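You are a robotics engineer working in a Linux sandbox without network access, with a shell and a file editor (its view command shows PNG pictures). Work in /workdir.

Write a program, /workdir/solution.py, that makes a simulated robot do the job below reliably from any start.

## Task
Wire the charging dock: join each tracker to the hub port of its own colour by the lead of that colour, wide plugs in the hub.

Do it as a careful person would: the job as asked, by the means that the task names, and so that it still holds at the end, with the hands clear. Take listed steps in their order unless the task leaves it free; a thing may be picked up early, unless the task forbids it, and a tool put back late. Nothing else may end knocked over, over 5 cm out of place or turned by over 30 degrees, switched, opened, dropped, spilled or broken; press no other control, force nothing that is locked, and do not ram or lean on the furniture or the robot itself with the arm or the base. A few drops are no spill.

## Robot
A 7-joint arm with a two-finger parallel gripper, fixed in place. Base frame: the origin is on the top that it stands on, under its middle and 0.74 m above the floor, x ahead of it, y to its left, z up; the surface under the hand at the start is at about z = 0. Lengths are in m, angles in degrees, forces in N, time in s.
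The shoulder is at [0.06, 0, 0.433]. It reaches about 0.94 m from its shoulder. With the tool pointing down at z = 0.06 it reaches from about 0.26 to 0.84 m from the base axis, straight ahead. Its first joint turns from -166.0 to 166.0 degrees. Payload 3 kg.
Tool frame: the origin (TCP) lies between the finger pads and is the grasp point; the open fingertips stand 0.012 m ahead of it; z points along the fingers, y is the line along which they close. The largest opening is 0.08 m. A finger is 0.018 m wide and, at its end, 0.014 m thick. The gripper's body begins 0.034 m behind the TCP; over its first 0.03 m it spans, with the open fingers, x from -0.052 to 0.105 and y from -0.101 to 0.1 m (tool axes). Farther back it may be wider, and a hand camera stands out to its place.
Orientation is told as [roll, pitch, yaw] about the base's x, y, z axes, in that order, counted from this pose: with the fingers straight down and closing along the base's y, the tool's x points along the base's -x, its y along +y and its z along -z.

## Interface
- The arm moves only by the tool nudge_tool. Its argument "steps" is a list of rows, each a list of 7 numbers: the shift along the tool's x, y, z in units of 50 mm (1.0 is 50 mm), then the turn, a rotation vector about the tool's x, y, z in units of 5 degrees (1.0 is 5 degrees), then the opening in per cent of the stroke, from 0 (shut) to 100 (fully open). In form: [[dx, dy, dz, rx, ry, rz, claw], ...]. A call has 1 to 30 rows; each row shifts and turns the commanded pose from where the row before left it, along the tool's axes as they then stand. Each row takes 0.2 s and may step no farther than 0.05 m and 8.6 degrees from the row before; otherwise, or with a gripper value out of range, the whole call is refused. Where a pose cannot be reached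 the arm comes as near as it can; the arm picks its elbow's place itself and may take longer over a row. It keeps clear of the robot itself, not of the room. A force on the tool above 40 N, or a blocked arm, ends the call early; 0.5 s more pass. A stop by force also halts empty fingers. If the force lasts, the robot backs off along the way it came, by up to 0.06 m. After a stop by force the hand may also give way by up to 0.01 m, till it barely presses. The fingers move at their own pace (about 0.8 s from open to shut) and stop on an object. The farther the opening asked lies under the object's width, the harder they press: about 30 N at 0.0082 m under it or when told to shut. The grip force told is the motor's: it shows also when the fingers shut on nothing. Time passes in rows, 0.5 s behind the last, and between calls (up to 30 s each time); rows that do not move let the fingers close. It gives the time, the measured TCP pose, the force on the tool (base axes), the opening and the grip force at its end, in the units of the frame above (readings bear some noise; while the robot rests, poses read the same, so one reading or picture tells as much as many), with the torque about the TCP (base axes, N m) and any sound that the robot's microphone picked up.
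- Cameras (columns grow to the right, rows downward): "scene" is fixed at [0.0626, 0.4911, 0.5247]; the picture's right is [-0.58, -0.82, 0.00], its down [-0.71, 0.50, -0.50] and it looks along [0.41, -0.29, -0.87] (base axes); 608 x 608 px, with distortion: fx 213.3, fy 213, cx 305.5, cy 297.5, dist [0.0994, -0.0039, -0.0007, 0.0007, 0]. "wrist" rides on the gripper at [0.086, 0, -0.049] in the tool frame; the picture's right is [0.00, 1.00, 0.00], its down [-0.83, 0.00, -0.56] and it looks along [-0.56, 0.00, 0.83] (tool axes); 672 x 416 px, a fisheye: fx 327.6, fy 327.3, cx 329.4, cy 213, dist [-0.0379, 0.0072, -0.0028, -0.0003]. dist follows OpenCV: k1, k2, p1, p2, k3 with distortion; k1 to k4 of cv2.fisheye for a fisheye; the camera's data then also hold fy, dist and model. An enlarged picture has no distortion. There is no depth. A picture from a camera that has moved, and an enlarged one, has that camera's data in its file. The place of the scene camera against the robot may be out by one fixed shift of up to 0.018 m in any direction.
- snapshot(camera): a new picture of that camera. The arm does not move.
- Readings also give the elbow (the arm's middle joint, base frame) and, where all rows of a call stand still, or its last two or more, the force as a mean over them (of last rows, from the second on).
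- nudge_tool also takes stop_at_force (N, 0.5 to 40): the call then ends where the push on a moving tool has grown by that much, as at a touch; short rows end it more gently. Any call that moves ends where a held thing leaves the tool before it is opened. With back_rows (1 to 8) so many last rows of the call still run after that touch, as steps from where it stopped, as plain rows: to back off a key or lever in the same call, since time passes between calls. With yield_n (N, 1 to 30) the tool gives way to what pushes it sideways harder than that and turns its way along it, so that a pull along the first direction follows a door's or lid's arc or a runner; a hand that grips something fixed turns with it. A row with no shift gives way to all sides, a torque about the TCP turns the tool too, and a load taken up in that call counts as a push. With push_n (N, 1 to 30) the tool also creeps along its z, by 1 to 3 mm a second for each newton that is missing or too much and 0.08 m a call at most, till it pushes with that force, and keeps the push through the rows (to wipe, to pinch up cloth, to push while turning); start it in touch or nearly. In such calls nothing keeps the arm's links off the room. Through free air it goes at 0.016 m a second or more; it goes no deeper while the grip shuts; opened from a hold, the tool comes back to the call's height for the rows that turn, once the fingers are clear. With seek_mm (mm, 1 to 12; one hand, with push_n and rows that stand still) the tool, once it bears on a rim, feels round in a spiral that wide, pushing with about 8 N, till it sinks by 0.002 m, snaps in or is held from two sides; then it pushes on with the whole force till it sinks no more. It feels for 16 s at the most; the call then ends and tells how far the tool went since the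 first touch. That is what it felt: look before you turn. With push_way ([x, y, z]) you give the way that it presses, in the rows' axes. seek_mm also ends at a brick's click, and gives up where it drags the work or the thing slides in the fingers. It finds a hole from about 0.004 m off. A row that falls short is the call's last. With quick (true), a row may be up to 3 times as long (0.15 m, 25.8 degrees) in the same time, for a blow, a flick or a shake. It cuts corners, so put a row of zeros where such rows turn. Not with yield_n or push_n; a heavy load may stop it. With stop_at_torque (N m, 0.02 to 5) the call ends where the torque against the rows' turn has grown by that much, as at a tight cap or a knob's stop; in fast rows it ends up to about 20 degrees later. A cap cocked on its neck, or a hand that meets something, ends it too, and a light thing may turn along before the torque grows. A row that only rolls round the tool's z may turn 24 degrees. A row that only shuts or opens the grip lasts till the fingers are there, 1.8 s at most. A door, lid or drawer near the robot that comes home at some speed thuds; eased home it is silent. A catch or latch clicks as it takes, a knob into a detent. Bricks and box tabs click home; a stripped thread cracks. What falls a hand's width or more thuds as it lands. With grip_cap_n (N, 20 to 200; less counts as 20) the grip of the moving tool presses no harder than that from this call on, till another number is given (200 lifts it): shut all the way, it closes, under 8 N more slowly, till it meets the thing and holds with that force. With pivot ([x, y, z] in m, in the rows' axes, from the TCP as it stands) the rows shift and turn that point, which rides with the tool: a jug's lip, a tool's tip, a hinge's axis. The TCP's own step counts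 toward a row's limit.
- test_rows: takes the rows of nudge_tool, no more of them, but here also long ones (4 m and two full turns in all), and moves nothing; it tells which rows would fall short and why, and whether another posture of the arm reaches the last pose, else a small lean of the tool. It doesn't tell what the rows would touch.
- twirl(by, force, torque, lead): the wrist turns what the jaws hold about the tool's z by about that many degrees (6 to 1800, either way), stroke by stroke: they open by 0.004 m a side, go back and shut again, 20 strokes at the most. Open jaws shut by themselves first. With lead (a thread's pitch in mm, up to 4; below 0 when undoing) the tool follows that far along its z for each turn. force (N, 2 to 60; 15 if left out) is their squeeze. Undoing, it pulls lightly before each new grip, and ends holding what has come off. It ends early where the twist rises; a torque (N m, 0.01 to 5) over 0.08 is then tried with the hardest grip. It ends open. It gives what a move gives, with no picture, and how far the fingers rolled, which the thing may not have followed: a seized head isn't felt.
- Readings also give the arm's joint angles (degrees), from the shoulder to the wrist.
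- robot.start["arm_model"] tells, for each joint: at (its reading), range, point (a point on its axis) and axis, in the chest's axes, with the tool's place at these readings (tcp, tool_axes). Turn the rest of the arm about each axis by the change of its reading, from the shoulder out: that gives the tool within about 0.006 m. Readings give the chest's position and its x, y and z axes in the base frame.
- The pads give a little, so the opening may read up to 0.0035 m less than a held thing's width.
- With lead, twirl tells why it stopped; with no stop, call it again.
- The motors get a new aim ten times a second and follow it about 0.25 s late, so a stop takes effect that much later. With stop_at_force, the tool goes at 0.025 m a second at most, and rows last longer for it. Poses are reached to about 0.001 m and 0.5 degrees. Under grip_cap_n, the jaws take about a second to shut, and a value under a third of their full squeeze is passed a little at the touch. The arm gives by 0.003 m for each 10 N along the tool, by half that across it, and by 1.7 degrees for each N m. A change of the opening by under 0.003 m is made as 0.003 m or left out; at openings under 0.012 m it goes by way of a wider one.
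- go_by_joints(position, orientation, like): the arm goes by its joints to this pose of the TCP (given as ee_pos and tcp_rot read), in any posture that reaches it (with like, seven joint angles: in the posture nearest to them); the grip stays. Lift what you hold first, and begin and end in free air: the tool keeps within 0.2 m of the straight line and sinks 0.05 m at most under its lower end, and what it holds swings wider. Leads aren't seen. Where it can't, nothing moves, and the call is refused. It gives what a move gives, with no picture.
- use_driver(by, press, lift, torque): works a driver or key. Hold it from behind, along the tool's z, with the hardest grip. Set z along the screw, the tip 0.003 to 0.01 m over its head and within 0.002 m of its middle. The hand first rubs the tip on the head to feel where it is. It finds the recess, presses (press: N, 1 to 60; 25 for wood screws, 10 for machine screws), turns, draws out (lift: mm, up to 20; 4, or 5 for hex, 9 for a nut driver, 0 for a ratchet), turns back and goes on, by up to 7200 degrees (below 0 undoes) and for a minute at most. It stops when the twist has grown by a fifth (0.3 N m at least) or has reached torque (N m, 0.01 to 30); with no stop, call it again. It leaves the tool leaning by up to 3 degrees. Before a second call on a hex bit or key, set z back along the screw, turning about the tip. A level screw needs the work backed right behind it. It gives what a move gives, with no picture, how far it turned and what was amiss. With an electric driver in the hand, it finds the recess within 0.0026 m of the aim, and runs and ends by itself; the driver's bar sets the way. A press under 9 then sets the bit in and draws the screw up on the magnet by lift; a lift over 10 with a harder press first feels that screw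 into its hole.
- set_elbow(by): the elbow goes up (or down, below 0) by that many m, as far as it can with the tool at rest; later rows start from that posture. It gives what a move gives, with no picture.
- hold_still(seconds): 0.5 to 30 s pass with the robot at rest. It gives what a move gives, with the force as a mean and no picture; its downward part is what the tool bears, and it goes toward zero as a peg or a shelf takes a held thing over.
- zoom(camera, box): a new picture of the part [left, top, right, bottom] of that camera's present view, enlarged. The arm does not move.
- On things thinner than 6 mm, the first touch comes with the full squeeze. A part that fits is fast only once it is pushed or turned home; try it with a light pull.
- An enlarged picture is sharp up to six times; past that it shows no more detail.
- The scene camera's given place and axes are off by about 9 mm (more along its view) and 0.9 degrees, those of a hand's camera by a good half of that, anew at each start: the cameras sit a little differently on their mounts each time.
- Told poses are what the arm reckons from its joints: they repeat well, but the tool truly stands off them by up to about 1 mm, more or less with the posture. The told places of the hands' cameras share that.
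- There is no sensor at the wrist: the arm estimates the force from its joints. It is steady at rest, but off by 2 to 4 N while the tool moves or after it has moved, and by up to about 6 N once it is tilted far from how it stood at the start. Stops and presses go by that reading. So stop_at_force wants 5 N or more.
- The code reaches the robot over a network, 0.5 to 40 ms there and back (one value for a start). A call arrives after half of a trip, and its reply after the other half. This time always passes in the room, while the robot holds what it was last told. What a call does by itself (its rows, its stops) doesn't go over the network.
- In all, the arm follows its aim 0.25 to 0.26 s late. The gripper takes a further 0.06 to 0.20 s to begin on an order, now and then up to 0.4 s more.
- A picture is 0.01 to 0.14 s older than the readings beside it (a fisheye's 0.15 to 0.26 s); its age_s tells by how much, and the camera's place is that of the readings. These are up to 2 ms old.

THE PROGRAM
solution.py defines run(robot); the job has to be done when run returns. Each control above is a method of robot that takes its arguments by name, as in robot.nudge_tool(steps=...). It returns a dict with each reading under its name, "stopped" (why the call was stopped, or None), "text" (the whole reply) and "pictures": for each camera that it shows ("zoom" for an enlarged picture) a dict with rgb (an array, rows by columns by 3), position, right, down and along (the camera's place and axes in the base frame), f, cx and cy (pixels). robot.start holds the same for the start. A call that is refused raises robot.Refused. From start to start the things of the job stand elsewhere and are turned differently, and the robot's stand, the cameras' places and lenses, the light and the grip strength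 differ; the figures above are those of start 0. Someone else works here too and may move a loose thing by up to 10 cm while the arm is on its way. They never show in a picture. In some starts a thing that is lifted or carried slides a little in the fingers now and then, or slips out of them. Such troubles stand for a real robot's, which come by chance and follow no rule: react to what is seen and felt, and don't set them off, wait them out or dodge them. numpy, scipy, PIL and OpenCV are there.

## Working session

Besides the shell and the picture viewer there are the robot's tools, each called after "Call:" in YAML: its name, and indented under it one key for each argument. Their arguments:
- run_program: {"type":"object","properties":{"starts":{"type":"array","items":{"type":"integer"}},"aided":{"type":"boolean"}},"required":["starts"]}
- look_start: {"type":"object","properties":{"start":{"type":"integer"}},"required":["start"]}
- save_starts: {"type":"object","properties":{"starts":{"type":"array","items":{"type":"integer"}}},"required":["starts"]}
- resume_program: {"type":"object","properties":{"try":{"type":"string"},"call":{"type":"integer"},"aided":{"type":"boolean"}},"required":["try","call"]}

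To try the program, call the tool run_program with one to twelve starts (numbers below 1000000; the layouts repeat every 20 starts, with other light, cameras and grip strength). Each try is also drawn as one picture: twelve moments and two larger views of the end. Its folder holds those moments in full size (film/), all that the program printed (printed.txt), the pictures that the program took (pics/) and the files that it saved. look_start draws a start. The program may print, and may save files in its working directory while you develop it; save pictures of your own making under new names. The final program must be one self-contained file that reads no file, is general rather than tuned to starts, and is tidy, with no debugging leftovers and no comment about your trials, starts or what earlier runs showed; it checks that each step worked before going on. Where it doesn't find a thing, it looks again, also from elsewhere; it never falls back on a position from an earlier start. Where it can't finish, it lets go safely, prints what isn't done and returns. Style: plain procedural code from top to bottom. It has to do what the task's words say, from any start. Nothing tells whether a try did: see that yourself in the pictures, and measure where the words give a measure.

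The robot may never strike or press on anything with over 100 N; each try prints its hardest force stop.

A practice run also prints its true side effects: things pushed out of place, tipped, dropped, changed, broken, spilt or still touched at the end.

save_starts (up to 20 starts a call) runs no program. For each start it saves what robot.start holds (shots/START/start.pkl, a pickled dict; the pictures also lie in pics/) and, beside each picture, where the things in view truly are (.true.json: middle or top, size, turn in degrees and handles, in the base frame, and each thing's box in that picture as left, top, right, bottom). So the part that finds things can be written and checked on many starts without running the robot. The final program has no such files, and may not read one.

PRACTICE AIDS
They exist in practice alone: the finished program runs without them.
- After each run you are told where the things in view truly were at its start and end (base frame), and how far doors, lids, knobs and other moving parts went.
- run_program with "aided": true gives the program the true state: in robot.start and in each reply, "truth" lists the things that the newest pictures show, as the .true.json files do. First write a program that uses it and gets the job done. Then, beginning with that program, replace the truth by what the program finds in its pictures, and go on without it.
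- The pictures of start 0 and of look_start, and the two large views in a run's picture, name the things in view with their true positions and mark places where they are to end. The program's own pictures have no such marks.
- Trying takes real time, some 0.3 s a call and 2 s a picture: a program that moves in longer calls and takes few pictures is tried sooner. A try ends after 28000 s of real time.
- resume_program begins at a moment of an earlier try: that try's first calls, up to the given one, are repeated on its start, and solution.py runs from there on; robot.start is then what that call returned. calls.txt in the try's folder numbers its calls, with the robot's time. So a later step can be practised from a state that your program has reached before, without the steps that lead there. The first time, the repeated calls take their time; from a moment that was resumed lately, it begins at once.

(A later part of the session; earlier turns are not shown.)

```bash
cd /workdir && cat src/c_dock.py src/d_plugs.py
```

```text
# ---------------------------------------------------------------- the dock

def colour_patches(view):
    """Compact coloured patches, as if they lay level with the hub's top: (colour, middle, area)."""
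    hue, strength = hue_and_strength(balanced(view["rgb"]))
    patches = []
    for colour in HUES:
        mask = near_hue(hue, colour) & (strength > 0.25) & (view["rgb"].max(2) > 50)
        for outline in cv2.findContours(mask.astype(np.uint8), cv2.RETR_EXTERNAL, cv2.CHAIN_APPROX_SIMPLE)[0]:
            if cv2.contourArea(outline) < 12:
                continue
            flat = (on_level(view, outline[:, 0], HUB_TOP)[:, :2] * 1000).astype(np.float32)
            middle, sides, _ = cv2.minAreaRect(flat)
            area = cv2.contourArea(flat)
            if 13 < min(sides) and max(sides) < 52 and area > 0.6 * sides[0] * sides[1]:
                patches.append((colour, np.r_[np.array(middle) / 1000, HUB_TOP], area / 1e6))
    return patches


def find_hub(view):
    """The row of five labels on the hub's top: its middle, its direction and the colours along it."""
    patches = colour_patches(view)
    labels = [p for p in patches if 0.00022 < p[2] < 0.0008]
    best = None
    for row in itertools.product(*[[p for p in labels if p[0] == colour] for colour in HUES]):
        points = np.array([p[1] for p in row])
        if np.ptp(points, axis=0).max() > 5 * HUB_PITCH:
            continue
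        along = np.linalg.svd(points - points.mean(0))[2][0]
        slots = np.round((points @ along - (points @ along).min()) / HUB_PITCH).astype(int)
        if len(set(slots)) < 4 or slots.max() > 4:
            continue
        first = (points - np.outer(slots * HUB_PITCH, along)).mean(0)
        misfit = np.abs(points - first - np.outer(slots * HUB_PITCH, along)).max()
        free = [s for s in range(slots.max() - 4, 5) if s not in slots]
        shades = [sample(view["rgb"], project(view, first + along * s * HUB_PITCH)).min() for s in free]
        slots = np.r_[slots, free[int(np.argmax(shades))]]
        if misfit < 0.006 and (best is None or misfit < best[0]):
            best = (misfit, first + along * slots.mean() * HUB_PITCH, along, [COLOURS[i] for i in np.argsort(slots)])
    if best is None:
        return None
    _, middle, along, order = best
    # The trackers' discs stand behind the line of the labels, which tells the front from the back.
    out = np.cross(UP, along)
    behind = [(place - middle) @ out for _, place, area in patches
              if area > 0.0009 and 0.09 < abs((place - middle) @ along) < 0.3 and 0.006 < abs((place - middle) @ out) < 0.035]
    if not behind:
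        return None
    if np.median(behind) > 0:
        along, order = -along, order[::-1]
    return {"middle": middle, "yaw": np.arctan2(along[1], along[0]), "order": order}


def hub_again(view, hub):
    """The hub's place anew, from three or more labels that agree on how far it stands from the known place. None without them."""
    labels = [((hub["order"].index(colour) - 2) * HUB_PITCH, place) for colour, place, area in colour_patches(view) if area < 0.0009]
    middles = [place - x * heading(hub["yaw"]) for x, place in labels]
    groups = [[label for label, other in zip(labels, middles) if np.linalg.norm(other - middle) < 0.008]
              for middle in middles if np.linalg.norm(middle - hub["middle"]) < 0.05]
    group = max(groups, key=len, default=[])
    if len({x for x, _ in group}) < 3:
        return None
    along, middle = np.polyfit([x for x, _ in group], [place for _, place in group], 1)
    return dict(hub, middle=middle, yaw=np.arctan2(along[1], along[0]))


def dock_points(pose, local):
    """Points of the dock's frame in the base frame; pose is the hub's front foot and the dock's yaw."""
    return np.asarray(local) @ spin(UP * pose[3]).T + pose[:3]


def rim_corners(x, kind):
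    w, h = np.array(RIMS[kind]) / 2
    return [[x - w, 0, PORT_Z - h], [x + w, 0, PORT_Z - h], [x + w, 0, PORT_Z + h], [x - w, 0, PORT_Z + h]]


def hub_outlines():
    """The rectangles printed on the hub, as (corners, is a thin line, lies on the top)."""
    outlines = []
    for x in np.arange(-2, 3) * HUB_PITCH:
        a, b = x - LABEL_WIDTH / 2, x + LABEL_WIDTH / 2
        (y0, y1), (z0, z1) = TOP_LABEL_Y, FRONT_LABEL_Z
        outlines.append(([[a, y0, HUB_TOP], [b, y0, HUB_TOP], [b, y1, HUB_TOP], [a, y1, HUB_TOP]], False, True))
        outlines.append(([[a, 0, z0], [b, 0, z0], [b, 0, z1], [a, 0, z1]], False, False))
        outlines.append((rim_corners(x, "wide"), True, False))
    return outlines


def outline_marks(view, pose, outlines, reach):
    """Where the rectangles' sides show, within reach pixels: (points on the dock, pixels, normals)."""
    corners = np.array([o[0] for o in outlines])
    sides = np.roll(corners, -1, 1) - corners
    local = (corners[:, :, None] + sides[:, :, None] * np.array([[0.25], [0.5], [0.75]])).reshape(-1, 3)
    thin, on_top = (np.repeat([o[i] for o in outlines], 12) for i in (1, 2))
    pixels = project(view, dock_points(pose, local))
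    along = unit(project(view, dock_points(pose, local + np.repeat(sides.reshape(-1, 3), 3, 0) * 0.01)) - pixels)
    outward = pixels - project(view, dock_points(pose, np.repeat(corners.mean(1), 12, 0)))
    normals = along[:, ::-1] * [1, -1]
    half = (outward * normals).sum(1)
    normals *= np.sign(half)[:, None]
    steps = np.arange(-reach - 1, reach + 1.1, 0.25)
    probes = pixels[:, None, None] + normals[:, None, None] * steps[:, None, None] \
        + along[:, None, None] * np.arange(-2, 3)[:, None]
    shade = sample(cv2.GaussianBlur(view["rgb"].max(2).astype(np.float32), (0, 0), 0.8), probes).mean(2)
    score = np.where(thin[:, None], 4 * shade[:, 4:-4] - 2 * (shade[:, 8:] + shade[:, :-8]), shade[:, :-8] - shade[:, 8:])
    steps, peak = steps[4:-4], score.argmax(1)
    weights = np.maximum(score - 0.6 * score.max(1)[:, None], 0) * (np.abs(steps - steps[peak][:, None]) < 2)
    found = pixels + normals * ((weights * steps).sum(1) / (weights.sum(1) + 1e-9))[:, None]
    facing = unit(view["centre"] - dock_points(pose, local)) @ heading(pose[3] + np.pi / 2)
    good = (score.max(1) > 8) & (peak > 0) & (peak < len(steps) - 1) & in_picture(view, pixels, 8) \
        & (on_top | (facing > 0.4)) & (np.abs(half) > 2)
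    return local[good], found[good], normals[good]


def fit_mount(views, marks, mount, pose):
    """The camera's mount and the dock's pose that agree best with the marks of all views."""
    def misfit(x):
        parts = [((project(mounted(view, x[:7]), dock_points(x[7:], local)) - found) * normals).sum(1)
                 for view, (local, found, normals) in zip(views, marks)]
        return np.concatenate(parts + [x[:7] / 0.01])
    fit = least_squares(misfit, np.r_[mount, pose], loss="soft_l1", f_scale=0.5, x_scale=0.001, max_nfev=25)
    return fit.x[:7], fit.x[7:], np.median(np.abs(fit.fun))


def rim_offset(view, pose, x, kind):
    """How well a port's rim shows near its place on the face, and how far it stands off that place."""
    grid = np.stack(np.meshgrid(np.arange(-60, 61), np.arange(-45, 46)), -1) * 0.0002
    local = np.stack([x + grid[..., 0], 0 * grid[..., 0], PORT_Z + grid[..., 1]], -1)
    pixels = project(view, dock_points(pose, local))
    if not in_picture(view, pixels).all():
        return 0.0, np.zeros(3)
    face = sample(view["rgb"].min(2).astype(np.float32), pixels)
    w, h = np.array(RIMS[kind]) / 2
    edge = np.maximum(np.abs(grid[..., 0]) - w, np.abs(grid[..., 1]) - h)[15:-15, 15:-15]
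    score = cv2.matchTemplate(face - cv2.GaussianBlur(face, (0, 0), 8),
                              np.exp(-(edge / 0.0005) ** 2).astype(np.float32), cv2.TM_CCOEFF_NORMED)
    row, column = ndimage.center_of_mass(np.maximum(score - 0.8 * score.max(), 0) + 1e-9)
    return float(score.max()), np.array([column - 15, 0, row - 15]) * 0.0002


def disc_colours(view, pose, x):
    """How much the disc of the tracker at x looks like each colour, by its front part, which the plate never hides."""
    front = np.array([[x + a, b, HUB_TOP] for a in np.linspace(-0.006, 0.006, 9) for b in np.linspace(-0.016, -0.012, 5)])
    shade = sample(balanced(view["rgb"]), project(view, dock_points(pose, front))).mean(0)
    hue, strength = (layer[0, 0] for layer in hue_and_strength(shade[None, None]))
    return [min(strength, 0.4) * (2 * np.cos(np.radians(hue - own)) - 1) for own in HUES.values()] + [0.2 - min(strength, 0.4)]


def search_hub(arm, afresh):
    """The hub as the first pictures show it, else, or when asked afresh, from places round the robot."""
    for camera in () if afresh else ("wrist", "scene"):
        hub = find_hub(make_view(arm["robot"].start["pictures"][camera]))
        if hub:
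            return hub
    bearing = np.arctan2(arm["pos"][1], arm["pos"][0])
    for turn in (0, -0.4, 0.4, -0.8, 0.8, -1.2, 1.2):
        camera_to(arm, heading(bearing + turn) * 0.45 + UP * 0.35, heading(bearing + turn - 2.6), 34)
        hub = find_hub(look(arm)) or find_hub(look(arm, 416))
        if hub:
            return hub
    return None


def measure_dock(arm, hub):
    """Calibrate the hand's camera on the hub, take up the dock's frame and give each port's x. None where that fails."""
    views, marks = [], []
    for turn, slant, aside in ((-0.7, 30, 0), (0, -15, 0), (0.7, 35, 0), (0, 45, -0.06), (0, 45, 0.06)):
        way = heading(hub["yaw"] - np.pi / 2 + turn)
        back = UP * np.cos(np.radians(slant)) - way * np.sin(np.radians(slant))
        camera_to(arm, hub["middle"] + heading(hub["yaw"]) * aside + 0.19 * back, way, max(14, slant + 16))
        view = look(arm, 400 if aside else 340, (330, 150))
        seen = hub_again(view, hub)
        if seen:
            hub = seen
            local = np.array([[x * HUB_PITCH, np.mean(TOP_LABEL_Y), HUB_TOP] for x in (-2, 0, 2)])
            pose = np.r_[hub["middle"] - dock_points(np.r_[0, 0, 0, hub["yaw"]], local[1]), hub["yaw"]]
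            views.append(view)
            marks.append((np.repeat(local, 2, 0), np.repeat(project(view, dock_points(pose, local)), 2, 0),
                          np.tile(np.eye(2), (3, 1))))
    if len(views) < 4:
        return None
    outlines = hub_outlines()
    mount, pose, error = fit_mount(views, marks, np.zeros(7), pose)
    for reach, chosen in ((10, outlines[::3]), (7, outlines[::3]), (5, outlines[::3]), (3, outlines), (2, outlines)):
        marks = [outline_marks(mounted(view, mount), pose, chosen, reach) for view in views]
        mount, pose, error = fit_mount(views, marks, mount, pose)
    print("calibration", np.round(mount * 1000, 2), np.round(pose * 1000, 2), round(error, 2), [len(m[0]) for m in marks])  #dbg
    way = heading(pose[3] - np.pi / 2)
    for x in (0.2, -0.2):
        camera_to(arm, dock_points(pose, [x, 0.12, 0.185]), way, 58)
        views.append(look(arm, 360, (330, 150)))
    places = [side * (FIRST_TRACKER + k * TRACKER_PITCH) for side in (-1, 1) for k in range(3)]
    scores = [rim_offset(mounted(views[-2 if x > 0 else -1], mount), pose, x, "narrow")[0] for x in places]
    print("rims", np.round(scores, 2))  #dbg
    if error > 0.7 or sorted(scores)[-5] < 0.4:
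        return None
    places = [places[i] for i in np.argsort(scores)[-5:]]
    outlines += [(rim_corners(x, "narrow"), True, False) for x in places]
    for reach in (4, 3, 2):
        marks = [outline_marks(mounted(view, mount), pose, outlines, reach) for view in views]
        mount, pose, error = fit_mount(views, marks, mount, pose)
    print("calibration", np.round(mount * 1000, 2), np.round(pose * 1000, 2), round(error, 2), [len(m[0]) for m in marks])  #dbg
    matches = np.array([disc_colours(mounted(views[-2 if x > 0 else -1], mount), pose, x) for x in places])
    trackers, colours = linear_sum_assignment(-matches)
    print("discs", places, matches.round(2).tolist())  #dbg
    if matches[trackers, colours].min() < -0.1:
        return None
    ports = {(colour, "wide"): (k - 2) * HUB_PITCH for k, colour in enumerate(hub["order"])}
    ports.update({(COLOURS[colour], "narrow"): places[tracker] for tracker, colour in zip(trackers, colours)})
    arm["mount"] = mount
    work_from(arm, pose[:3], spin(UP * pose[3]))
    return ports


# ---------------------------------------------------------------- seeing plugs

def plug_frames(poses):
    """For poses (x, y, z, yaw, pitch) of a plug's body: its axes toward the tip, to the side and up, as rows."""
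    cy, sy, cp, sp = np.cos(poses[..., 3]), np.sin(poses[..., 3]), np.cos(poses[..., 4]), np.sin(poses[..., 4])
    return np.stack([np.stack(row, -1) for row in ((cp * cy, cp * sy, sp), (-sy, cy, 0 * cy), (-sp * cy, -sp * sy, cp))], -2)


@functools.lru_cache(maxsize=None)
def plug_outline(width, thickness, pinch=0.0):
    """Points on the outline of a plug's body and collar, for each side that it is seen from, and their normals.

    Pinch is how much of the body's rear half the pads hide on either side."""
    half, top = width / 2, thickness / 2 - 0.0008
    points = np.zeros((3, 3, 32, 3))
    for ahead, aside in itertools.product((-1, 0, 1), repeat=2):
        marks = []
        for side in (-1, 1):
            level = -top if side == aside else top
            marks += [(a, side * (half - pinch * (a < 0.002)), level) for a in np.linspace(-0.011, 0.011, 7)]
            marks += [(a, side * (0.0034 + (a - SHOULDER) / 9), 0) for a in (-0.016, -0.018, -0.020)]
            marks += [(SHOULDER, side * (half - b), -top if ahead < 0 else top) for b in (0.0014, 0.0018, 0.0022)]
            marks += [(-SHOULDER, side * b * half, 0.0005 if ahead > 0 else top) for b in (0.15, 0.4, 0.6)]
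        points[ahead + 1, aside + 1] = marks
    normals = [normal for side in (-1, 1) for normal in [(0, side, 0)] * 10 + [(-1, 0, 0)] * 3 + [(1, 0, 0)] * 3]
    return points, np.array(normals, float)


def plug_scores(view, evidence, outline, poses, gap, either_way=False):
    """How well the picture shows a plug at each pose, up to 1, by probes that gap inside and outside its outline."""
    frames = plug_frames(poses)
    toward = np.einsum("nij,nj->ni", frames, unit(view["centre"] - poses[:, :3]))
    facing = (toward[:, :2] > 0.1).astype(int) - (toward[:, :2] < -0.1) + 1
    points, normals = outline[0][facing[:, 0], facing[:, 1]], outline[1]
    probes = np.concatenate([points - normals * gap, points + normals * gap], 1)
    inner, outer = np.split(sample(evidence, project(view, probes @ frames + poses[:, None, :3])), 2, 1)
    contrast = np.abs(inner - outer) if either_way else inner - outer
    return np.tanh(1.5 * np.maximum(contrast, -0.2)).mean(1) / np.tanh(1.5)


def softened(view, evidence, point, blur):
    """The part of the evidence round a point, blurred by that length, with the view that belongs to it."""
    scale = view["focal"] / ((point - view["centre"]) @ view["axes"][:, 2])
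    shrink = max(1.0, blur * scale / 2)
    half = int(0.04 * scale / shrink)
    corner = project(view, point) - half * shrink
    part = cv2.warpAffine(evidence, np.c_[np.eye(2) * shrink, corner], (2 * half, 2 * half),
                          flags=cv2.INTER_LINEAR | cv2.WARP_INVERSE_MAP, borderMode=cv2.BORDER_REPLICATE)
    part_view = dict(view, focal=view["focal"] / shrink, cx=(view["cx"] - corner[0]) / shrink, cy=(view["cy"] - corner[1]) / shrink)
    return part_view, cv2.GaussianBlur(part, (0, 0), max(0.3, blur * scale / shrink))


def level_play(x, y, yaw):
    """The likely changes of a plug's pose that keep it level, as rows."""
    return np.array([[x, 0, 0, 0, 0], [0, y, 0, 0, 0], [0, 0, 0, yaw, 0]])


def fit_plug(view, evidence, outline, first, play, gaps, stiffness=0.0, either_way=False):
    """The best pose that the rows of play lead to from the first one, by random search in a shrinking cloud: (score, pose)."""
    random = np.random.default_rng(0)
    middle, spread, pose = np.zeros(len(play)), np.eye(len(play)), first
    for gap in gaps:
        soft = softened(view, evidence, pose[:3], 0.5 * gap)
        for _ in range(2):
            shares = random.multivariate_normal(middle, spread, 50 * len(play), method="eigh")
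            scores = plug_scores(*soft, outline, first + shares @ play, gap, either_way)
            best = shares[np.argsort(stiffness * (shares ** 2).sum(1) - scores)[:len(shares) // 10]]
            middle, spread = best.mean(0), 0.3 * spread + np.cov(best.T)
        pose = first + middle @ play
    return float(plug_scores(view, evidence, outline, pose[None], 0.0008, either_way)[0]), pose


def lead_evidence(view, distance):
    """For each colour a picture that is 0 on the bench and about 1 on a lead of that colour at that distance."""
    scale = view["focal"] / distance
    image = cv2.GaussianBlur(balanced(view["rgb"]), (0, 0), 0.7)
    hue, strength = hue_and_strength(image)
    strength = np.maximum(strength - 0.08, 0)
    near = np.ones((int(0.0015 * scale) | 1,) * 2, np.uint8)
    coloured = strength / np.maximum(cv2.dilate(strength, near), 0.25)
    evidence = {name: coloured * near_hue(hue, name) for name in HUES}
    light = np.log(image.min(2) + 8)
    size = max(8, int(len(light) / scale / 0.002))
    small, taken = (cv2.resize(a, (size, size), interpolation=cv2.INTER_AREA) for a in (light, coloured))
    bench = np.maximum(cv2.morphologyEx(small + 9 * (taken > 0.1).astype(np.float32), cv2.MORPH_OPEN, np.ones((13, 13), np.uint8)),
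                       cv2.medianBlur((small * 40).astype(np.uint8), 21) / np.float32(40))
    above = np.maximum(light - cv2.resize(bench, light.shape[::-1]) - 0.03, 0) * (strength < 0.1)
    evidence["white"] = above / np.maximum(cv2.dilate(above, near), 0.13)
    evidence["light"] = light / 0.2
    return evidence


def white_cords(light, coloured, scale):
    """A picture that is about 1 on thin bright lines with darker, colourless bench on both sides."""
    shrink = min(1.0, 1 / (0.0006 * scale))
    small, taken = (cv2.resize(a, None, fx=shrink, fy=shrink, interpolation=cv2.INTER_AREA) for a in (light, coloured))
    taken = 5 * np.minimum(taken * 4, 1)
    y, x = np.mgrid[-14:15, -14:15] / (scale * shrink)
    ridge = np.zeros_like(small)
    for angle in np.arange(10) * np.pi / 10:
        along, across = x * np.cos(angle) + y * np.sin(angle), y * np.cos(angle) - x * np.sin(angle)
        strips = [np.exp(-(along / 0.003) ** 2 - ((across - offset) / 0.0006) ** 2) for offset in (0, -0.0034, 0.0034)]
        middle, left, right = (cv2.filter2D(small + sign * taken, -1, strip / strip.sum()) for strip, sign in zip(strips, (-1, 1, 1)))
        ridge = np.maximum(ridge, middle - np.maximum(left, right))
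    return np.minimum(cv2.resize(ridge, light.shape[::-1]) / 0.675, 1)


def hide(view, image, corners):
    """Blank the part of a picture that a convex body with these corners covers."""
    pixels = np.clip(project(view, np.asarray(corners)), -8000, 8000).astype(np.int32)
    cv2.fillConvexPoly(image, cv2.convexHull(pixels), 0)


def box_corners(xs, ys, zs):
    return np.array(list(itertools.product(xs, ys, zs)), float)


def bench_evidence(view):
    """The evidence of a picture from above. Its layer clear is 0 where the dock or the hand hides the bench.

    Under cords it has a layer for each colour that leaves out the bench's pale patches, and with them the white plugs."""
    evidence = lead_evidence(view, view["centre"][2])
    clear = np.ones_like(evidence["light"])
    hide(view, clear, box_corners((-0.30, 0.30), (-0.2, 0.0005), (0, HUB_TOP)))
    hide(view, clear, box_corners((-0.05, 0.011), (-0.11, 0.11), (-0.03, 0.013)) @ view["tool_axes"].T + view["tool"])
    cords = {name: evidence[name] * clear for name in HUES}
    cords["white"] = clear * white_cords(evidence["light"], np.max([evidence[name] for name in HUES], 0), view["focal"] / view["centre"][2])
    return dict(evidence, clear=clear, cords=cords)


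def find_plugs(view, evidence, colour, seats):
    """The loose plugs that the evidence of one colour shows; seats are the places of this colour's seated plugs."""
    loose = evidence[colour] * evidence["clear"]
    for x in seats:
        hide(view, loose, box_corners((x - 0.009, x + 0.009), (0, 0.032), (0.030, 0.038)))
    scale = view["focal"] / view["centre"][2]
    solid = (cv2.GaussianBlur(loose, (0, 0), 0.0006 * scale) > 0.5).astype(np.uint8)
    depth = cv2.distanceTransform(solid, cv2.DIST_L2, 3) / scale
    turns, shifts = (g.ravel() for g in np.meshgrid(np.radians(np.arange(0, 360, 10)), np.arange(-3, 4) * 0.003))
    thinner = 0.0004 + 1.2 / scale if colour == "white" else -0.0004
    found = []
    for _ in range(10 if colour == "white" else 4):
        row, column = np.unravel_index(depth.argmax(), depth.shape)
        if depth[row, column] < 0.0034:
            break
        cv2.circle(depth, (int(column), int(row)), int(0.016 * scale), 0, -1)
        point = on_level(view, [column, row], 0.007)
        poses = np.c_[point[:2] + shifts[:, None] * np.c_[np.cos(turns), np.sin(turns)], 0 * turns + LYING_Z, turns, 0 * turns]
        soft = softened(view, loose, point, 0.001)
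        fits = {}
        for shape, (width, thickness) in BODY.items():
            outline = plug_outline(round(width - thinner, 4), thickness)
            scores = plug_scores(*soft, outline, poses, 0.002)
            fits[shape] = (0.0, None)
            if scores.max() > 0.4:
                fits[shape] = fit_plug(view, loose, outline, poses[scores.argmax()], level_play(0.0015, 0.0015, 0.08), (0.0012, 0.0006))
        shape = max(fits, key=lambda name: fits[name][0])
        if fits[shape][0] > 0.4:
            found.append({"colour": colour, "score": fits[shape][0], "pose": fits[shape][1], "on edge": shape == "on edge",
                          "wideness": fits["wide"][0] - fits["narrow"][0]})
    return found


def hanging(places):
    """The places, each at the height at which a cord from a seated plug would pass it."""
    return np.concatenate([places[..., :2], np.interp(places[..., 1:2], (0.045, 0.09, 0.16), (PORT_Z, 0.025, 0.005))], -1)


def lying(places):
    return np.concatenate([places[..., :2], np.full_like(places[..., :1], 0.004)], -1)


def cord_layer(view, evidence, colour, without):
    """The evidence of one colour's cord, blanked along these places."""
    layer = evidence["cords"][colour].copy()
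    for place in without:
        hide(view, layer, place + box_corners((-0.0035, 0.0035), (-0.0035, 0.0035), (0,)))
    return layer


def follow_cord(view, evidence, colour, pose, level, length, without=()):
    """Trace the cord of a plug at this pose, up to a long gap: its places, its directions, and where it is seen."""
    soft = cv2.GaussianBlur(cord_layer(view, evidence, colour, without), (0, 0), 0.001 * view["focal"] / view["centre"][2])
    rear = pose[:3] + COLLAR_END * heading(pose[3])
    start = on_level(view, project(view, rear), level(rear)[2])
    bends = np.linspace(-0.24, 0.24, 7)
    paths, scores = np.array([[[start[0], start[1], pose[3] + np.pi, 1.0]]]), np.zeros(1)
    for _ in range(int(length / CORD_STEP)):
        angles = (paths[:, -1, 2:3] + bends).ravel()
        places = np.repeat(paths[:, -1, :2], len(bends), 0) + CORD_STEP * np.c_[np.cos(angles), np.sin(angles)]
        pixels = project(view, level(places))
        in_view = in_picture(view, pixels) & (sample(evidence["clear"], pixels) > 0.5)
        seen = sample(soft, pixels) * in_view
        totals = (scores[:, None] - 3 * bends ** 2).ravel() + np.where(in_view, np.minimum(seen, 0.8), 0.4 * (places[:, 1] > 0.01))
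        order = np.argsort(-totals)
        unlike = np.unique(np.round(np.c_[places / 0.0015, angles / 0.08])[order], axis=0, return_index=True)[1]
        kept = order[np.sort(unlike)[:400]]
        paths, scores = np.concatenate([paths[kept // len(bends)], np.c_[places, angles, seen][kept, None]], 1), totals[kept]
    shown = np.flatnonzero(paths[0, :, 3] > 0.45)
    path = paths[0, :shown[np.argmax(np.diff(shown, append=np.inf) > 10)] + 1]
    return level(path[:, :2]), path[:, 2], path[:, 3] > 0.45
```

```bash
cd /workdir && cat src/e_bench.py src/f_grip.py
```

```text
# ---------------------------------------------------------------- keeping track of the bench

def missing(bench, colour):
    return [kind for kind in TIP if (colour, kind) not in bench["seated"]]


def seats(bench, colour):
    return [bench["ports"][colour, kind] for kind in TIP if (colour, kind) in bench["seated"]]


def port_of(plug):
    return plug["colour"], plug["kind"]


def mate_of(port):
    return port[0], "wide" if port[1] == "narrow" else "narrow"


def lost_ports(bench):
    return [port for port in bench["ports"] if port not in bench["seated"] and port not in map(port_of, bench["plugs"])]


@functools.lru_cache(maxsize=None)
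def map_points():
    columns, rows = np.meshgrid(np.arange(MAP_SHAPE[1]), np.arange(MAP_SHAPE[0]))
    return np.stack([MAP_CORNER[0] + columns * MAP_CELL, MAP_CORNER[1] + rows * MAP_CELL, 0 * rows + 0.003], -1)


def plainly_seen(view, evidence, point, margin):
    """Whether a place on the bench lies in the picture with that much room round it, and not behind the hand."""
    pixels = project(view, point + margin * box_corners((-1, 1), (0, 1), (0,)))
    ahead = project(view, point + margin * WAY)
    return in_picture(view, np.vstack([pixels, ahead])).all() and sample(evidence["clear"], pixels).min() > 0.5


def update_plugs(bench, view, evidence, colour):
    """Merge what a picture shows of a colour's loose plugs with what was known of them."""
    kinds = missing(bench, colour)
    fresh = [plug for plug in find_plugs(view, evidence, colour, seats(bench, colour))
             if plainly_seen(view, evidence, plug["pose"][:3], 0.012) and abs(plug["pose"][0]) < 0.40 and plug["pose"][1] < 0.29]
    older = [plug for plug in bench["plugs"] if plug["colour"] == colour and not plainly_seen(view, evidence, plug["pose"][:3], 0.02)]
    for plug in older:
        plug["score"] = min(plug["score"], 0.7)
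    kept = []
    for plug in sorted(fresh + older, key=lambda p: -p["score"]):
        if len(kept) < len(kinds) and all(np.linalg.norm(plug["pose"][:2] - other["pose"][:2]) > 0.011 for other in kept):
            kept.append(plug)
    kept.sort(key=lambda p: -p["wideness"])
    if len(kept) == 1 and kept[0]["wideness"] < 0:
        kinds = kinds[-1:]
    for plug, kind in zip(kept, kinds):
        plug["kind"] = kind
    bench["plugs"] = [plug for plug in bench["plugs"] if plug["colour"] != colour] + kept


def look_down(arm, bench, x, y, height, size):
    """Take a picture from straight above a place and enter the leads and plugs in it: (view, evidence)."""
    camera_to(arm, np.array([x, y, height]), WAY, np.clip(np.degrees(np.arctan2(y + 0.01, height)), 22, 32))
    view = look(arm, size, (330, 170))
    evidence = bench_evidence(view)
    pixels = project(view, map_points())
    seen = in_picture(view, pixels) & (sample(evidence["clear"], pixels) > 0.9)
    for colour in COLOURS:
        bench["map"][colour][seen] = sample(evidence["cords"][colour], pixels[seen]) > 0.55
        if missing(bench, colour):
            update_plugs(bench, view, evidence, colour)
    return view, evidence


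def along_the_dock(arm, bench, count):
    """Places spread along the row of ports, the nearer end first."""
    places = np.linspace(min(bench["ports"].values()) + 0.03, max(bench["ports"].values()), count)
    return places if arm["pos"][0] < places.mean() else places[::-1]


def survey(arm, bench, closely=False):
    """Look over the whole bench in front of the dock."""
    bench["plugs"] = []
    if not closely:
        for x in along_the_dock(arm, bench, 3):
            look_down(arm, bench, x, 0.14, 0.27, 330)
    else:
        for y in (0.06, 0.17):
            for x in along_the_dock(arm, bench, 4):
                look_down(arm, bench, 1.15 * x, y, 0.21, 320)
    print("survey", [(p["colour"][0] + p["kind"][0], round(p["score"], 2), *(p["pose"][:2] * 1000).round().astype(int).tolist(), round((np.degrees(p["pose"][3]) + 270) % 360 - 180)) for p in bench["plugs"]])  #dbg


def inspect(arm, bench, plug):
    """Look at a plug from right above: (plug, view, evidence), or None where it isn't there any more."""
    for _ in range(3):
        place = plug["pose"][:3]
        x, y, _ = place - 0.025 * heading(plug["pose"][3])
        view, evidence = look_down(arm, bench, x, np.clip(y, 0.075, 0.19), 0.21, 330)
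        near = [other for other in bench["plugs"]
                if other["colour"] == plug["colour"] and plainly_seen(view, evidence, other["pose"][:3], 0.012)]
        if not near:
            return None
        plug = min(near, key=lambda other: np.linalg.norm(other["pose"][:3] - place) + 0.03 * (other["kind"] != plug["kind"]))
        if np.linalg.norm(plug["pose"][:3] - place) < 0.025:
            break
    return plug, view, evidence


def guess_plug(arm, bench, port):
    """Follow the cord of a plug that doesn't show from its other end, and take the plug to lie where the cord is lost to view.

    Gives (plug, view, evidence), or None where the other end isn't known either."""
    ends = [plug["pose"] for plug in bench["plugs"] if port_of(plug) == mate_of(port)]
    if mate_of(port) in bench["seated"]:
        ends = [home_pose(bench, mate_of(port))]
    if not ends:
        return None
    end = ends[0]
    middle = np.mean(np.r_[map_points()[bench["map"][port[0]] > 0, 0], end[0]])
    view, evidence = look_down(arm, bench, np.clip(middle, end[0] - 0.1, end[0] + 0.1), 0.12, 0.27, 400)
    places, directions, _ = follow_cord(view, evidence, port[0], end, lying, CORD_LENGTH)
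    pose = np.r_[places[-1, :2] - COLLAR_END * heading(directions[-1])[:2], LYING_Z, directions[-1], 0]
    return {"colour": port[0], "kind": port[1], "pose": pose, "score": 0.0, "on edge": False, "wideness": 0.0,
            "hidden cord": min(CORD_LENGTH - CORD_STEP * len(places), 0.08)}, view, evidence


def home_pose(bench, port):
    return np.array([bench["ports"][port], SEATED_Y, PORT_Z, WAY_YAW, 0])


def judge_seat(view, evidence, bench, port):
    """Enter whether a picture from above shows this plug in its port, and whether it stands proud or askew. Gives its pose."""
    home, fits = home_pose(bench, port), []
    for turn in (0, -0.2, 0.2):
        score, pose = fit_plug(view, evidence[port[0]], plug_outline(*BODY[port[1]]), home + (-SEATED_Y * turn, 0, 0, turn, 0),
                               level_play(0.0007, 0.003, 0.04), (0.0012, 0.0006))
        fits.append((score - abs(turn) / 2, pose))
    score, pose = max(fits, key=lambda fit: fit[0])
    askew = pose[3] - WAY_YAW
    print("seat", *port, round(score, 2), ((pose - home) * 1000).round(1))  #dbg
    bench["seated"].discard(port)
    bench["proud"].discard(port)
    if score > 0.45 and abs(pose[0] + pose[1] * askew - home[0]) < 0.003 and pose[1] < TIP[port[1]] + 0.001:
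        bench["seated"].add(port)
        bench["plugs"] = [plug for plug in bench["plugs"] if port_of(plug) != port]
        if pose[1] > bench["limits"][port] or abs(askew) > 0.12 + 0.06 * bench["reseated"][port]:
            bench["proud"].add(port)
    return pose


def look_at_seat(arm, bench, port):
    return judge_seat(*look_down(arm, bench, bench["ports"][port], 0.06, 0.21, 380), bench, port)


def confirm_seat(arm, bench, port, snapped):
    """Look at a plug that was just pushed, and note how far out it may show from now on. It isn't home before it has snapped."""
    bench["seated"].add(port)
    if snapped:
        bench["limits"][port] = SEATED_Y + 0.003
    pose = look_at_seat(arm, bench, port)
    if port not in bench["proud"]:
        bench["limits"][port] = np.clip(pose[1], SEATED_Y - 0.0008, SEATED_Y + 0.0005) + 0.0025


def check_seats(arm, bench):
    """Look at every plug that should be seated, and once more from right above at those that don't seem to be."""
    ports, places = sorted(bench["seated"]), along_the_dock(arm, bench, 3)
    for x in places:
        near = [port for port in ports if places[np.abs(places - bench["ports"][port]).argmin()] == x]
        if near:
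            view, evidence = look_down(arm, bench, x, 0.035, 0.22, 380)
            for port in near:
                judge_seat(view, evidence, bench, port)
    for port in ports:
        if port not in bench["seated"] - bench["proud"]:
            look_at_seat(arm, bench, port)
    arm["popped"] = False


# ---------------------------------------------------------------- choosing the next plug

def covering(bench, colour, place):
    """How much the lead of that colour, once plugged in, would be in the way of taking a plug at this place."""
    a, b = bench["ports"][colour, "wide"], bench["ports"][colour, "narrow"]
    share = np.linspace(0, 1, 60)
    bow = np.c_[a + (b - a) * np.interp(share, (0, 0.14, 0.4, 0.6, 0.86, 1), (0, 0.02, 0.35, 0.65, 0.98, 1)),
                np.interp(share, (0, 0.4, 0.5, 0.6, 1), (0, 0.14, 0.155, 0.14, 0))]
    x, y = place[:2]
    beneath = np.exp(-(min(abs(x - a), abs(x - b)) / 0.035) ** 2) * np.interp(y, (0.05, 0.09), (1.5, 0))
    return np.exp(-(np.linalg.norm(bow - (x, y), axis=1).min() / 0.02) ** 2) + beneath


def first_end_price(bench, plug):
    """The trouble of beginning a lead with this plug: its mate should not come to lie under the port, nor far across it."""
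    price = 3 * plug["on edge"]
    for mate in bench["plugs"]:
        if port_of(mate) == mate_of(port_of(plug)):
            port, side = bench["ports"][port_of(plug)], np.sign(mate["pose"][0] - plug["pose"][0])
            gap, span = side * (mate["pose"][0] - port), side * (bench["ports"][port_of(mate)] - port)
            price += 2 * np.exp(-(gap / 0.045) ** 2) + (gap < 0) * (1.5 * (span > 0) - 6 * gap) + np.interp(gap, (-0.16, -0.11), (5, 0))
    near = np.linalg.norm(map_points()[::2, ::2] - plug["pose"][:3], axis=-1) < 0.018
    return price + sum(layer[::2, ::2][near].sum() for name, layer in bench["map"].items() if name != plug["colour"]) / 40


def next_plug(bench):
    """Lead by lead from the hub outward, since finished leads crowd the bench before the hub.

    A plug that was just moved comes first, and one that gives trouble waits."""
    left = [plug for plug in bench["plugs"] if bench["tries"][port_of(plug)] < MOST_TRIES]

    def rank(plug):
        middle = np.mean([other["pose"][0] for other in left if other["colour"] == plug["colour"]])
        tries = bench["tries"][port_of(plug)]
        return (port_of(plug) != bench["moved"], tries // 5 + (tries > 0 and plug["score"] < 0.5),
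                -len(seats(bench, plug["colour"])), abs(middle), first_end_price(bench, plug))

    return min(left, key=rank, default=None)


# ---------------------------------------------------------------- choosing a grip

def hand_points(tip, axes, opening):
    """With the fingertips' middle at tip: the lowest corners of the hand, its camera and its fingers, with a little to spare."""
    body = [(x * side, y, z) for x, z in ((0.007, -0.033), (0.021, -0.033), (0.0255, -0.047), (0.03, -0.06))
            for side in (-1, 1) for y in np.linspace(-0.104, 0.104, 27)]
    camera = [(x, y, z) for x, z in ((0.07, -0.056), (0.099, -0.038), (0.108, -0.055)) for y in (-0.024, 0, 0.024)]
    fingers = [(x, side * (opening / 2 + y), z) for x in (-0.01, 0, 0.01) for side in (-1, 1)
               for y, z in ((0, FINGERTIP), (0.007, FINGERTIP), (0.0155, FINGERTIP), (0.021, -0.012))]
    return np.array(body + camera + fingers) @ axes.T + tcp_of(tip, axes)


def hand_clear(arm, bench, tip, axes, opening):
    """Whether the fingertips can come straight down to this place past the dock, the seated plugs and the robot's plate."""
    points = hand_points(tip, axes, opening)
    x, y, z = points.T
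    hit = (np.abs(x) < 0.305) & (((y < 0.001) & (z < HUB_TOP + 0.001)) | ((y < 0.007) & (z < 0.008)))
    for port in bench["seated"]:
        half = np.where(y < SEATED_Y - SHOULDER, BODY[port[1]][0] / 2, 0.004)
        hit |= (np.abs(x - bench["ports"][port]) < half + 0.0005) & (y < 0.038) & (z < PORT_Z + 0.006)
    return not (hit | (points @ arm["frame"].T + arm["origin"] < PLATE_CORNER).all(1)).any()


def beyond_the_dock(tip, axes):
    """How far the hand reaches out low past the ends of the dock, where other things stand."""
    x, _, z = hand_points(tip, axes, 0.02).T
    return max(0.0, np.abs(x[z < 0.12]).max(initial=0) - 0.38)


def clutter_round(view, evidence, bench, plug, far_end, cord):
    """What lies and hangs round a plug and its cord: places on the bench with their weights, and places in the air.

    Far_end holds the places of its own lead's other end, where that is plugged in."""
    colour, frame = plug["colour"], plug_frames(plug["pose"])
    places = np.stack(np.meshgrid(plug["pose"][0] + np.arange(-80, 81) * 0.002, np.arange(135) * 0.002), -1)
    half = BODY[plug["kind"]][0] / 2 + 0.002
    weights, in_air = np.zeros(places.shape[:2]), np.zeros(places.shape[:2], bool)
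    for name in COLOURS:
        layer = cord_layer(view, evidence, name, cord if name == colour else ())
        if name in (colour, "white"):
            hide(view, layer, box_corners((SHOULDER - 0.002 if name == colour else 0.011, 0.025), (-half, half), (-0.004, 0.004)) @ frame + plug["pose"][:3])
        if name == colour:
            hide(view, layer, box_corners((-0.026, SHOULDER), (-0.0055, 0.0055), (-0.002, 0.002)) @ frame + plug["pose"][:3])
        low, high = (in_picture(view, pixels) & (sample(layer, pixels) > 0.55) for pixels in (project(view, level(places)) for level in (lying, hanging)))
        tied = len(seats(bench, name))
        if tied:
            in_air |= high & (places[..., 1] < 0.11)
            low &= (places[..., 1] > 0.075) | (tied == 1 and name != colour)
        weights = np.maximum(weights, low * (TIED if tied else LOOSE))
    for other in bench["plugs"]:
        if port_of(other) != port_of(plug):
            along, across = np.moveaxis((places - other["pose"][:2]) @ plug_frames(other["pose"])[:2, :2].T, -1, 0)
            weights[(np.abs(along - 0.003) < 0.019) & (np.abs(across) < BODY[other["kind"]][0] / 2)] = THICK
    known = [np.c_[np.full(40, bench["ports"][port]), np.linspace(0.005, 0.05, 40)] for port in bench["seated"]]
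    return places[weights > 0], weights[weights > 0], np.vstack([places[in_air]] + known + 4 * [far_end[:, :2]])


def grip_options(plug, cord, directions, seen):
    """Ways to take a plug: by its body or collar for the port, or anywhere on it or its cord to move it on the bench.

    With a run-in the fingers land that much nearer the tip and sweep back, pushing leads off the plug, which may slide along.
    A plug that stands on its edge is taken for the port by rolling it flat to one side."""
    middle, yaw = plug["pose"][:3], plug["pose"][3]
    width = BODY["on edge" if plug["on edge"] else plug["kind"]][0]
    holds = [("body", min(toe, 0.005 if run_in else 1) - 0.009 * np.cos(np.radians(tilt)), tilt, turn, run_in, price)
             for tilt, toe, price in ((14, 0.008, 0), (7, 0.008, 0.1), (14, 0.003, 0.3), (25, 0.009, 0.05), (35, 0.009, 0.3))
             for turn in range(-30, 31, 10) for run_in in (0, 0.014, 0.024, 0.034)]
    holds += [("collar", COLLAR_HOLD - abs(turn) / 8000, 7, turn, run_in, 0.5 + abs(turn) / 40)
              for turn in (-8, 0, 8) for run_in in (-0.002, 0.012, 0.024, 0.036, 0.048)]
    if plug["on edge"]:
        holds = []
    holds += [("any", place, tilt, turn + reverse, 0, 3 + reverse / 180 + abs(place) * 15 + tilt / 100)
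              for place in (-0.024, -0.012, 0, 0.01, 0.02) for tilt in (7, 30) for turn in range(-45, 46, 15) for reverse in (0, 180)]
    options = []
    for hold, place, tilt, turn, run_in, price in holds if plug["score"] else ():
        askew = np.radians(abs((turn + 90) % 180 - 90))
        foremost = place + run_in + 0.009 + width / 2 * np.sin(askew)
        opening = (width if foremost > SHOULDER - 0.002 else 0.006) / np.cos(askew) + 0.022 * np.tan(askew) + 0.0065
        options.append({"hold": hold, "place": place, "tilt": tilt, "yaw": yaw + np.radians(turn), "opening": opening,
                        "tip": middle + heading(yaw) * place, "run-in": heading(yaw) * run_in, "cord": 0.0,
                        "price": price + 4 * askew ** 2 + (0.2 + 8 * run_in if run_in > 0 else 0)})
    for index, tilt, turn in itertools.product(range(4, len(cord) - 2), (7, 20), (0, -0.4, 0.4)):
        if seen[index - 1:index + 2].all() and cord[index][1] < 0.232:
            options.append({"hold": "cord", "tilt": tilt, "yaw": directions[index] + np.pi + turn, "opening": 0.0125 + 0.015 * abs(turn),
                            "tip": cord[index], "run-in": np.zeros(3), "cord": index * CORD_STEP + plug.get("hidden cord", 0),
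                            "stretch": cord[index - 2:index + 3], "price": 3.3 + 0.06 * index + abs(turn) + tilt / 100})
    for side in (-1, 1) if plug["on edge"] else ():
        gap, aside = BODY[plug["kind"]][0] + 0.0015, side * np.cross(UP, heading(yaw))
        options.append({"hold": "rolling", "place": -0.001, "tilt": 2, "roll": 16 * side, "yaw": yaw, "opening": gap,
                        "tip": middle - 0.001 * heading(yaw) - (gap / 2 + 0.001) * aside, "run-in": np.zeros(3), "cord": 0.0,
                        "draw": 1.1 * gap * aside, "price": 0.5})
    return options


def finger_zones(places, grips, margin):
    """For each grip and place, where the fingers land: whether it is between them, under one, or swept by the run-in."""
    yaws, openings = (np.array([[grip[key]] for grip in grips]) for key in ("yaw", "opening"))
    tips, run_ins = (np.array([grip[key] for grip in grips]) for key in ("tip", "run-in"))
    dx, dy = np.moveaxis(places - (tips + run_ins)[:, None, :2], -1, 0)
    ahead = dx * np.cos(yaws) + dy * np.sin(yaws)
    out = np.abs(dy * np.cos(yaws) - dx * np.sin(yaws)) - openings / 2
    level_with = (ahead > -0.012) & (ahead < 0.009 + margin)
    swept = (out < 0.0155) & (ahead <= -0.012) & (ahead > -0.012 - np.linalg.norm(run_ins, axis=1, keepdims=True))
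    return level_with & (out < margin), level_with & (out >= margin) & (out < 0.0155), swept


def by_price(grips, low, weights, in_air):
    """The grips in the order of their price, to which is added what their fingers would catch, tread on or sweep."""
    between, under, swept = finger_zones(low, grips, 0.001)
    prices = (between + under * np.where(weights == THICK, 1, 0.06 / weights) + 0.05 * swept) @ weights
    between, under, swept = finger_zones(in_air, grips, 0.003)
    prices += TIED * between.sum(1) + (under + swept / 3) @ np.interp(in_air[:, 1], (0.07, 0.11), (0.18, 0.06))
    return sorted((dict(grip, price=grip["price"] + price) for grip, price in zip(grips, prices)), key=lambda grip: grip["price"])


def carry_axes(grip):
    """The tool's axes with the held plug level and pointing into the ports. The pads set a body square, but not a collar."""
    return tool_axes(WAY, grip["tilt"], grip["roll"] if grip["hold"] == "collar" else 0)


def seated_tip(bench, plug, grip):
    """Where the fingertips are with the plug home in its port."""
    return np.array([bench["ports"][port_of(plug)], SEATED_Y - grip["place"], PORT_Z - plug["pose"][2] + grip["tip"][2]])


def fitted_in(arm, bench, plug, option):
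    """The option as a grip, with the least roll that lifts the hand's near end over the dock. None where there is no room."""
    if option["hold"] == "rolling":
        grip = dict(option, axes=tool_axes(heading(option["yaw"]), option["tilt"], option["roll"]))
        room = all(hand_clear(arm, bench, tip, grip["axes"], grip["opening"]) and not beyond_the_dock(tip, grip["axes"]) and tip[1] < 0.225
                   for tip in (grip["tip"], grip["tip"] + grip["draw"]))
        return grip if room else None
    side = -np.sign(np.cos(option["yaw"]))
    thin = option["hold"] in ("cord", "collar") or option["opening"] < 0.014 or option["place"] < SHOULDER
    for roll in (0, 3) if thin else (0, 4, 8, 11):
        height = 0.009 * np.sin(np.radians(option["tilt"])) + (option["opening"] / 2 + 0.014) * np.sin(np.radians(roll))
        if roll and height > (0.003 if thin else 0.0075):
            break
        grip = dict(option, tip=above(option["tip"], height), roll=side * roll,
                    axes=tool_axes(heading(option["yaw"]), option["tilt"], side * roll))
        if all(hand_clear(arm, bench, grip["tip"] + share * grip["run-in"], grip["axes"], grip["opening"]) for share in (0, 1)):
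            grip["price"] += 0.03 * roll + 15 * beyond_the_dock(grip["tip"], grip["axes"]) + 60 * max(grip["tip"][1] - 0.235, 0)
            if grip["hold"] in ("any", "cord"):
                return grip
            held = BODY[plug["kind"]][0] if grip["hold"] == "body" else 0.005
            seat = seated_tip(bench, plug, grip)
            grip["price"] += 0.3 * (not hand_clear(arm, bench, seat, tool_axes(WAY, grip["tilt"] - 5), held))
            return grip if hand_clear(arm, bench, seat, carry_axes(grip), held) else None
    return None


def slack(bench, colour, place, used):
    """How much cord is to spare between a seated plug of that colour, if any, and a place that much cord from the other plug."""
    return min((CORD_LENGTH - 0.07 - used - np.hypot(place[0] - x, place[1] - 0.067) for x in seats(bench, colour)), default=1.0)


def way_out(arm, bench, plug, grip, clutter):
    """The shifts that draw a gripped plug out from under the dock's face and whatever lies or hangs over it ahead of the fingers.

    The fingers rise before the long part, so as to pass over the cords behind them."""
    middle, way = plug["pose"][:3], heading(plug["pose"][3])
    along, across = ((clutter - middle[:2]) @ plug_frames(plug["pose"])[:2, :2].T).T
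    over = along[(np.abs(across) < 0.011) & (along > (grip["tip"] - middle) @ way) & (along < 0.025)]
    under = max(0.005 - middle[1] - TIP[plug["kind"]] * way[1], 0.0)
    first = [0.001 * UP - under * WAY] if under else []
    if grip["hold"] == "cord":
        lift, back = 0.04 * UP, 0.06 * unit(lying(grip["tip"]) - middle)
    elif len(over) > 2:
        lift, back = 0.012 * UP - under * WAY, -way * min(0.03 - over.min(), 0.06)
    else:
        return first
    for shift in (back, 0.7 * back - 0.015 * WAY, 0.5 * back, -0.025 * WAY):
        if slack(bench, plug["colour"], grip["tip"] + shift, grip["cord"]) > 0 \
                and all(hand_clear(arm, bench, grip["tip"] + lift + share * shift, grip["axes"], 0.016) for share in (0.5, 1)):
            return first + [lift, lift + shift]
    return first


def follow_arch(arm, bench, plug, grip, view):
    """A cord may arch over other leads. A second picture, from aside, tells how high it passes, and the grip is moved there."""
    aside = unit(np.cross(UP, grip["stretch"][-1] - grip["stretch"][0]))
    x, y, _ = grip["tip"] + 0.045 * aside * np.sign((grip["tip"] - view["centre"]) @ aside)
    other, evidence = look_down(arm, bench, x, np.clip(y, 0.06, 0.19), 0.21, 330)
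    soft = cv2.GaussianBlur(evidence["cords"][plug["colour"]], (0, 0), 0.0008 * other["focal"] / other["centre"][2])
    stretches = np.array([on_level(view, project(view, grip["stretch"]), z) for z in np.arange(0.002, 0.05, 0.002)])
    scores = sample(soft, project(other, stretches)).mean(1)
    best = np.argmax(scores - 4 * stretches[:, 0, 2])
    print("arch", round(scores[best], 2), ((stretches[best, 2] - grip["tip"]) * 1000).round())  #dbg
    if scores[best] > 0.4:
        grip["tip"] = above(stretches[best, 2], max(grip["tip"][2], stretches[best, 2, 2] - 0.011))


def likeness(grip, old):
    """What it adds to the price of a grip that the old one did no good."""
    if grip["hold"] != old["hold"]:
        return 0
    telling = "roll" if grip["hold"] == "rolling" else "tilt"
    return 1 + (grip[telling] == old[telling])


def plan_grip(arm, bench, plug, view, evidence):
    """The cheapest grip that the hand has room for and the arm can reach. Holds that missed cost more, and chance brings in others."""
    port, far_end = port_of(plug), np.zeros((0, 3))
    if mate_of(port) in bench["seated"]:
        places, _, seen = follow_cord(view, evidence, plug["colour"], home_pose(bench, mate_of(port)), hanging, 0.09)
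        far_end = places[seen]
    cord = follow_cord(view, evidence, plug["colour"], plug["pose"], lying, 0.17, far_end)
    low, weights, in_air = clutter_round(view, evidence, bench, plug, far_end, cord[0])
    yaw = plug["pose"][3]  #dbg
    grips = [grip for grip in (fitted_in(arm, bench, plug, option) for option in grip_options(plug, *cord)) if grip]
    for grip, chance in zip(grips, np.random.default_rng(bench["tries"][port]).random(len(grips))):
        grip["price"] += 0.3 * max(bench["tries"][port] - 2, 0) * chance
        grip["price"] += sum(likeness(grip, old) for old in bench["missed"][port] if old)
    refused = []
    for grip in by_price(grips, low, weights, in_air) if grips else ():
        if grip["price"] > 12 + bench["tries"][port] or any(angle_between(grip["axes"], axes) < 4 for axes in refused):
            continue
        pos = tcp_of(grip["tip"], grip["axes"])
        poses = [(above(pos), grip["axes"]), (pos, grip["axes"]), (above(pos), grip["axes"])]
        if grip["hold"] not in ("any", "cord"):
            home = tcp_of(seated_tip(bench, plug, grip), carry_axes(grip))
            poses += [(above(home - 0.04 * WAY), carry_axes(grip)), (home, carry_axes(grip))]
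        if in_reach(arm, *poses):
            grip["way out"] = way_out(arm, bench, plug, grip, np.vstack([low, in_air]))
            print("grip", grip["hold"], "at %d tilt %d turn %d roll %d open %d" % (-grip["cord"] * 1000 or grip["place"] * 1000, grip["tilt"], (np.degrees(grip["yaw"] - yaw) + 180) % 360 - 180, grip["roll"], grip["opening"] * 1000), "run-in %d" % (grip["run-in"] @ heading(yaw) * 1000), "out", (grip["way out"][-1][:2] * 1000).round() if grip["way out"] else "[0. 0.]", "price %.2f" % grip["price"], "refused", len(refused))  #dbg
            return grip
        refused.append(grip["axes"])
    return None
```

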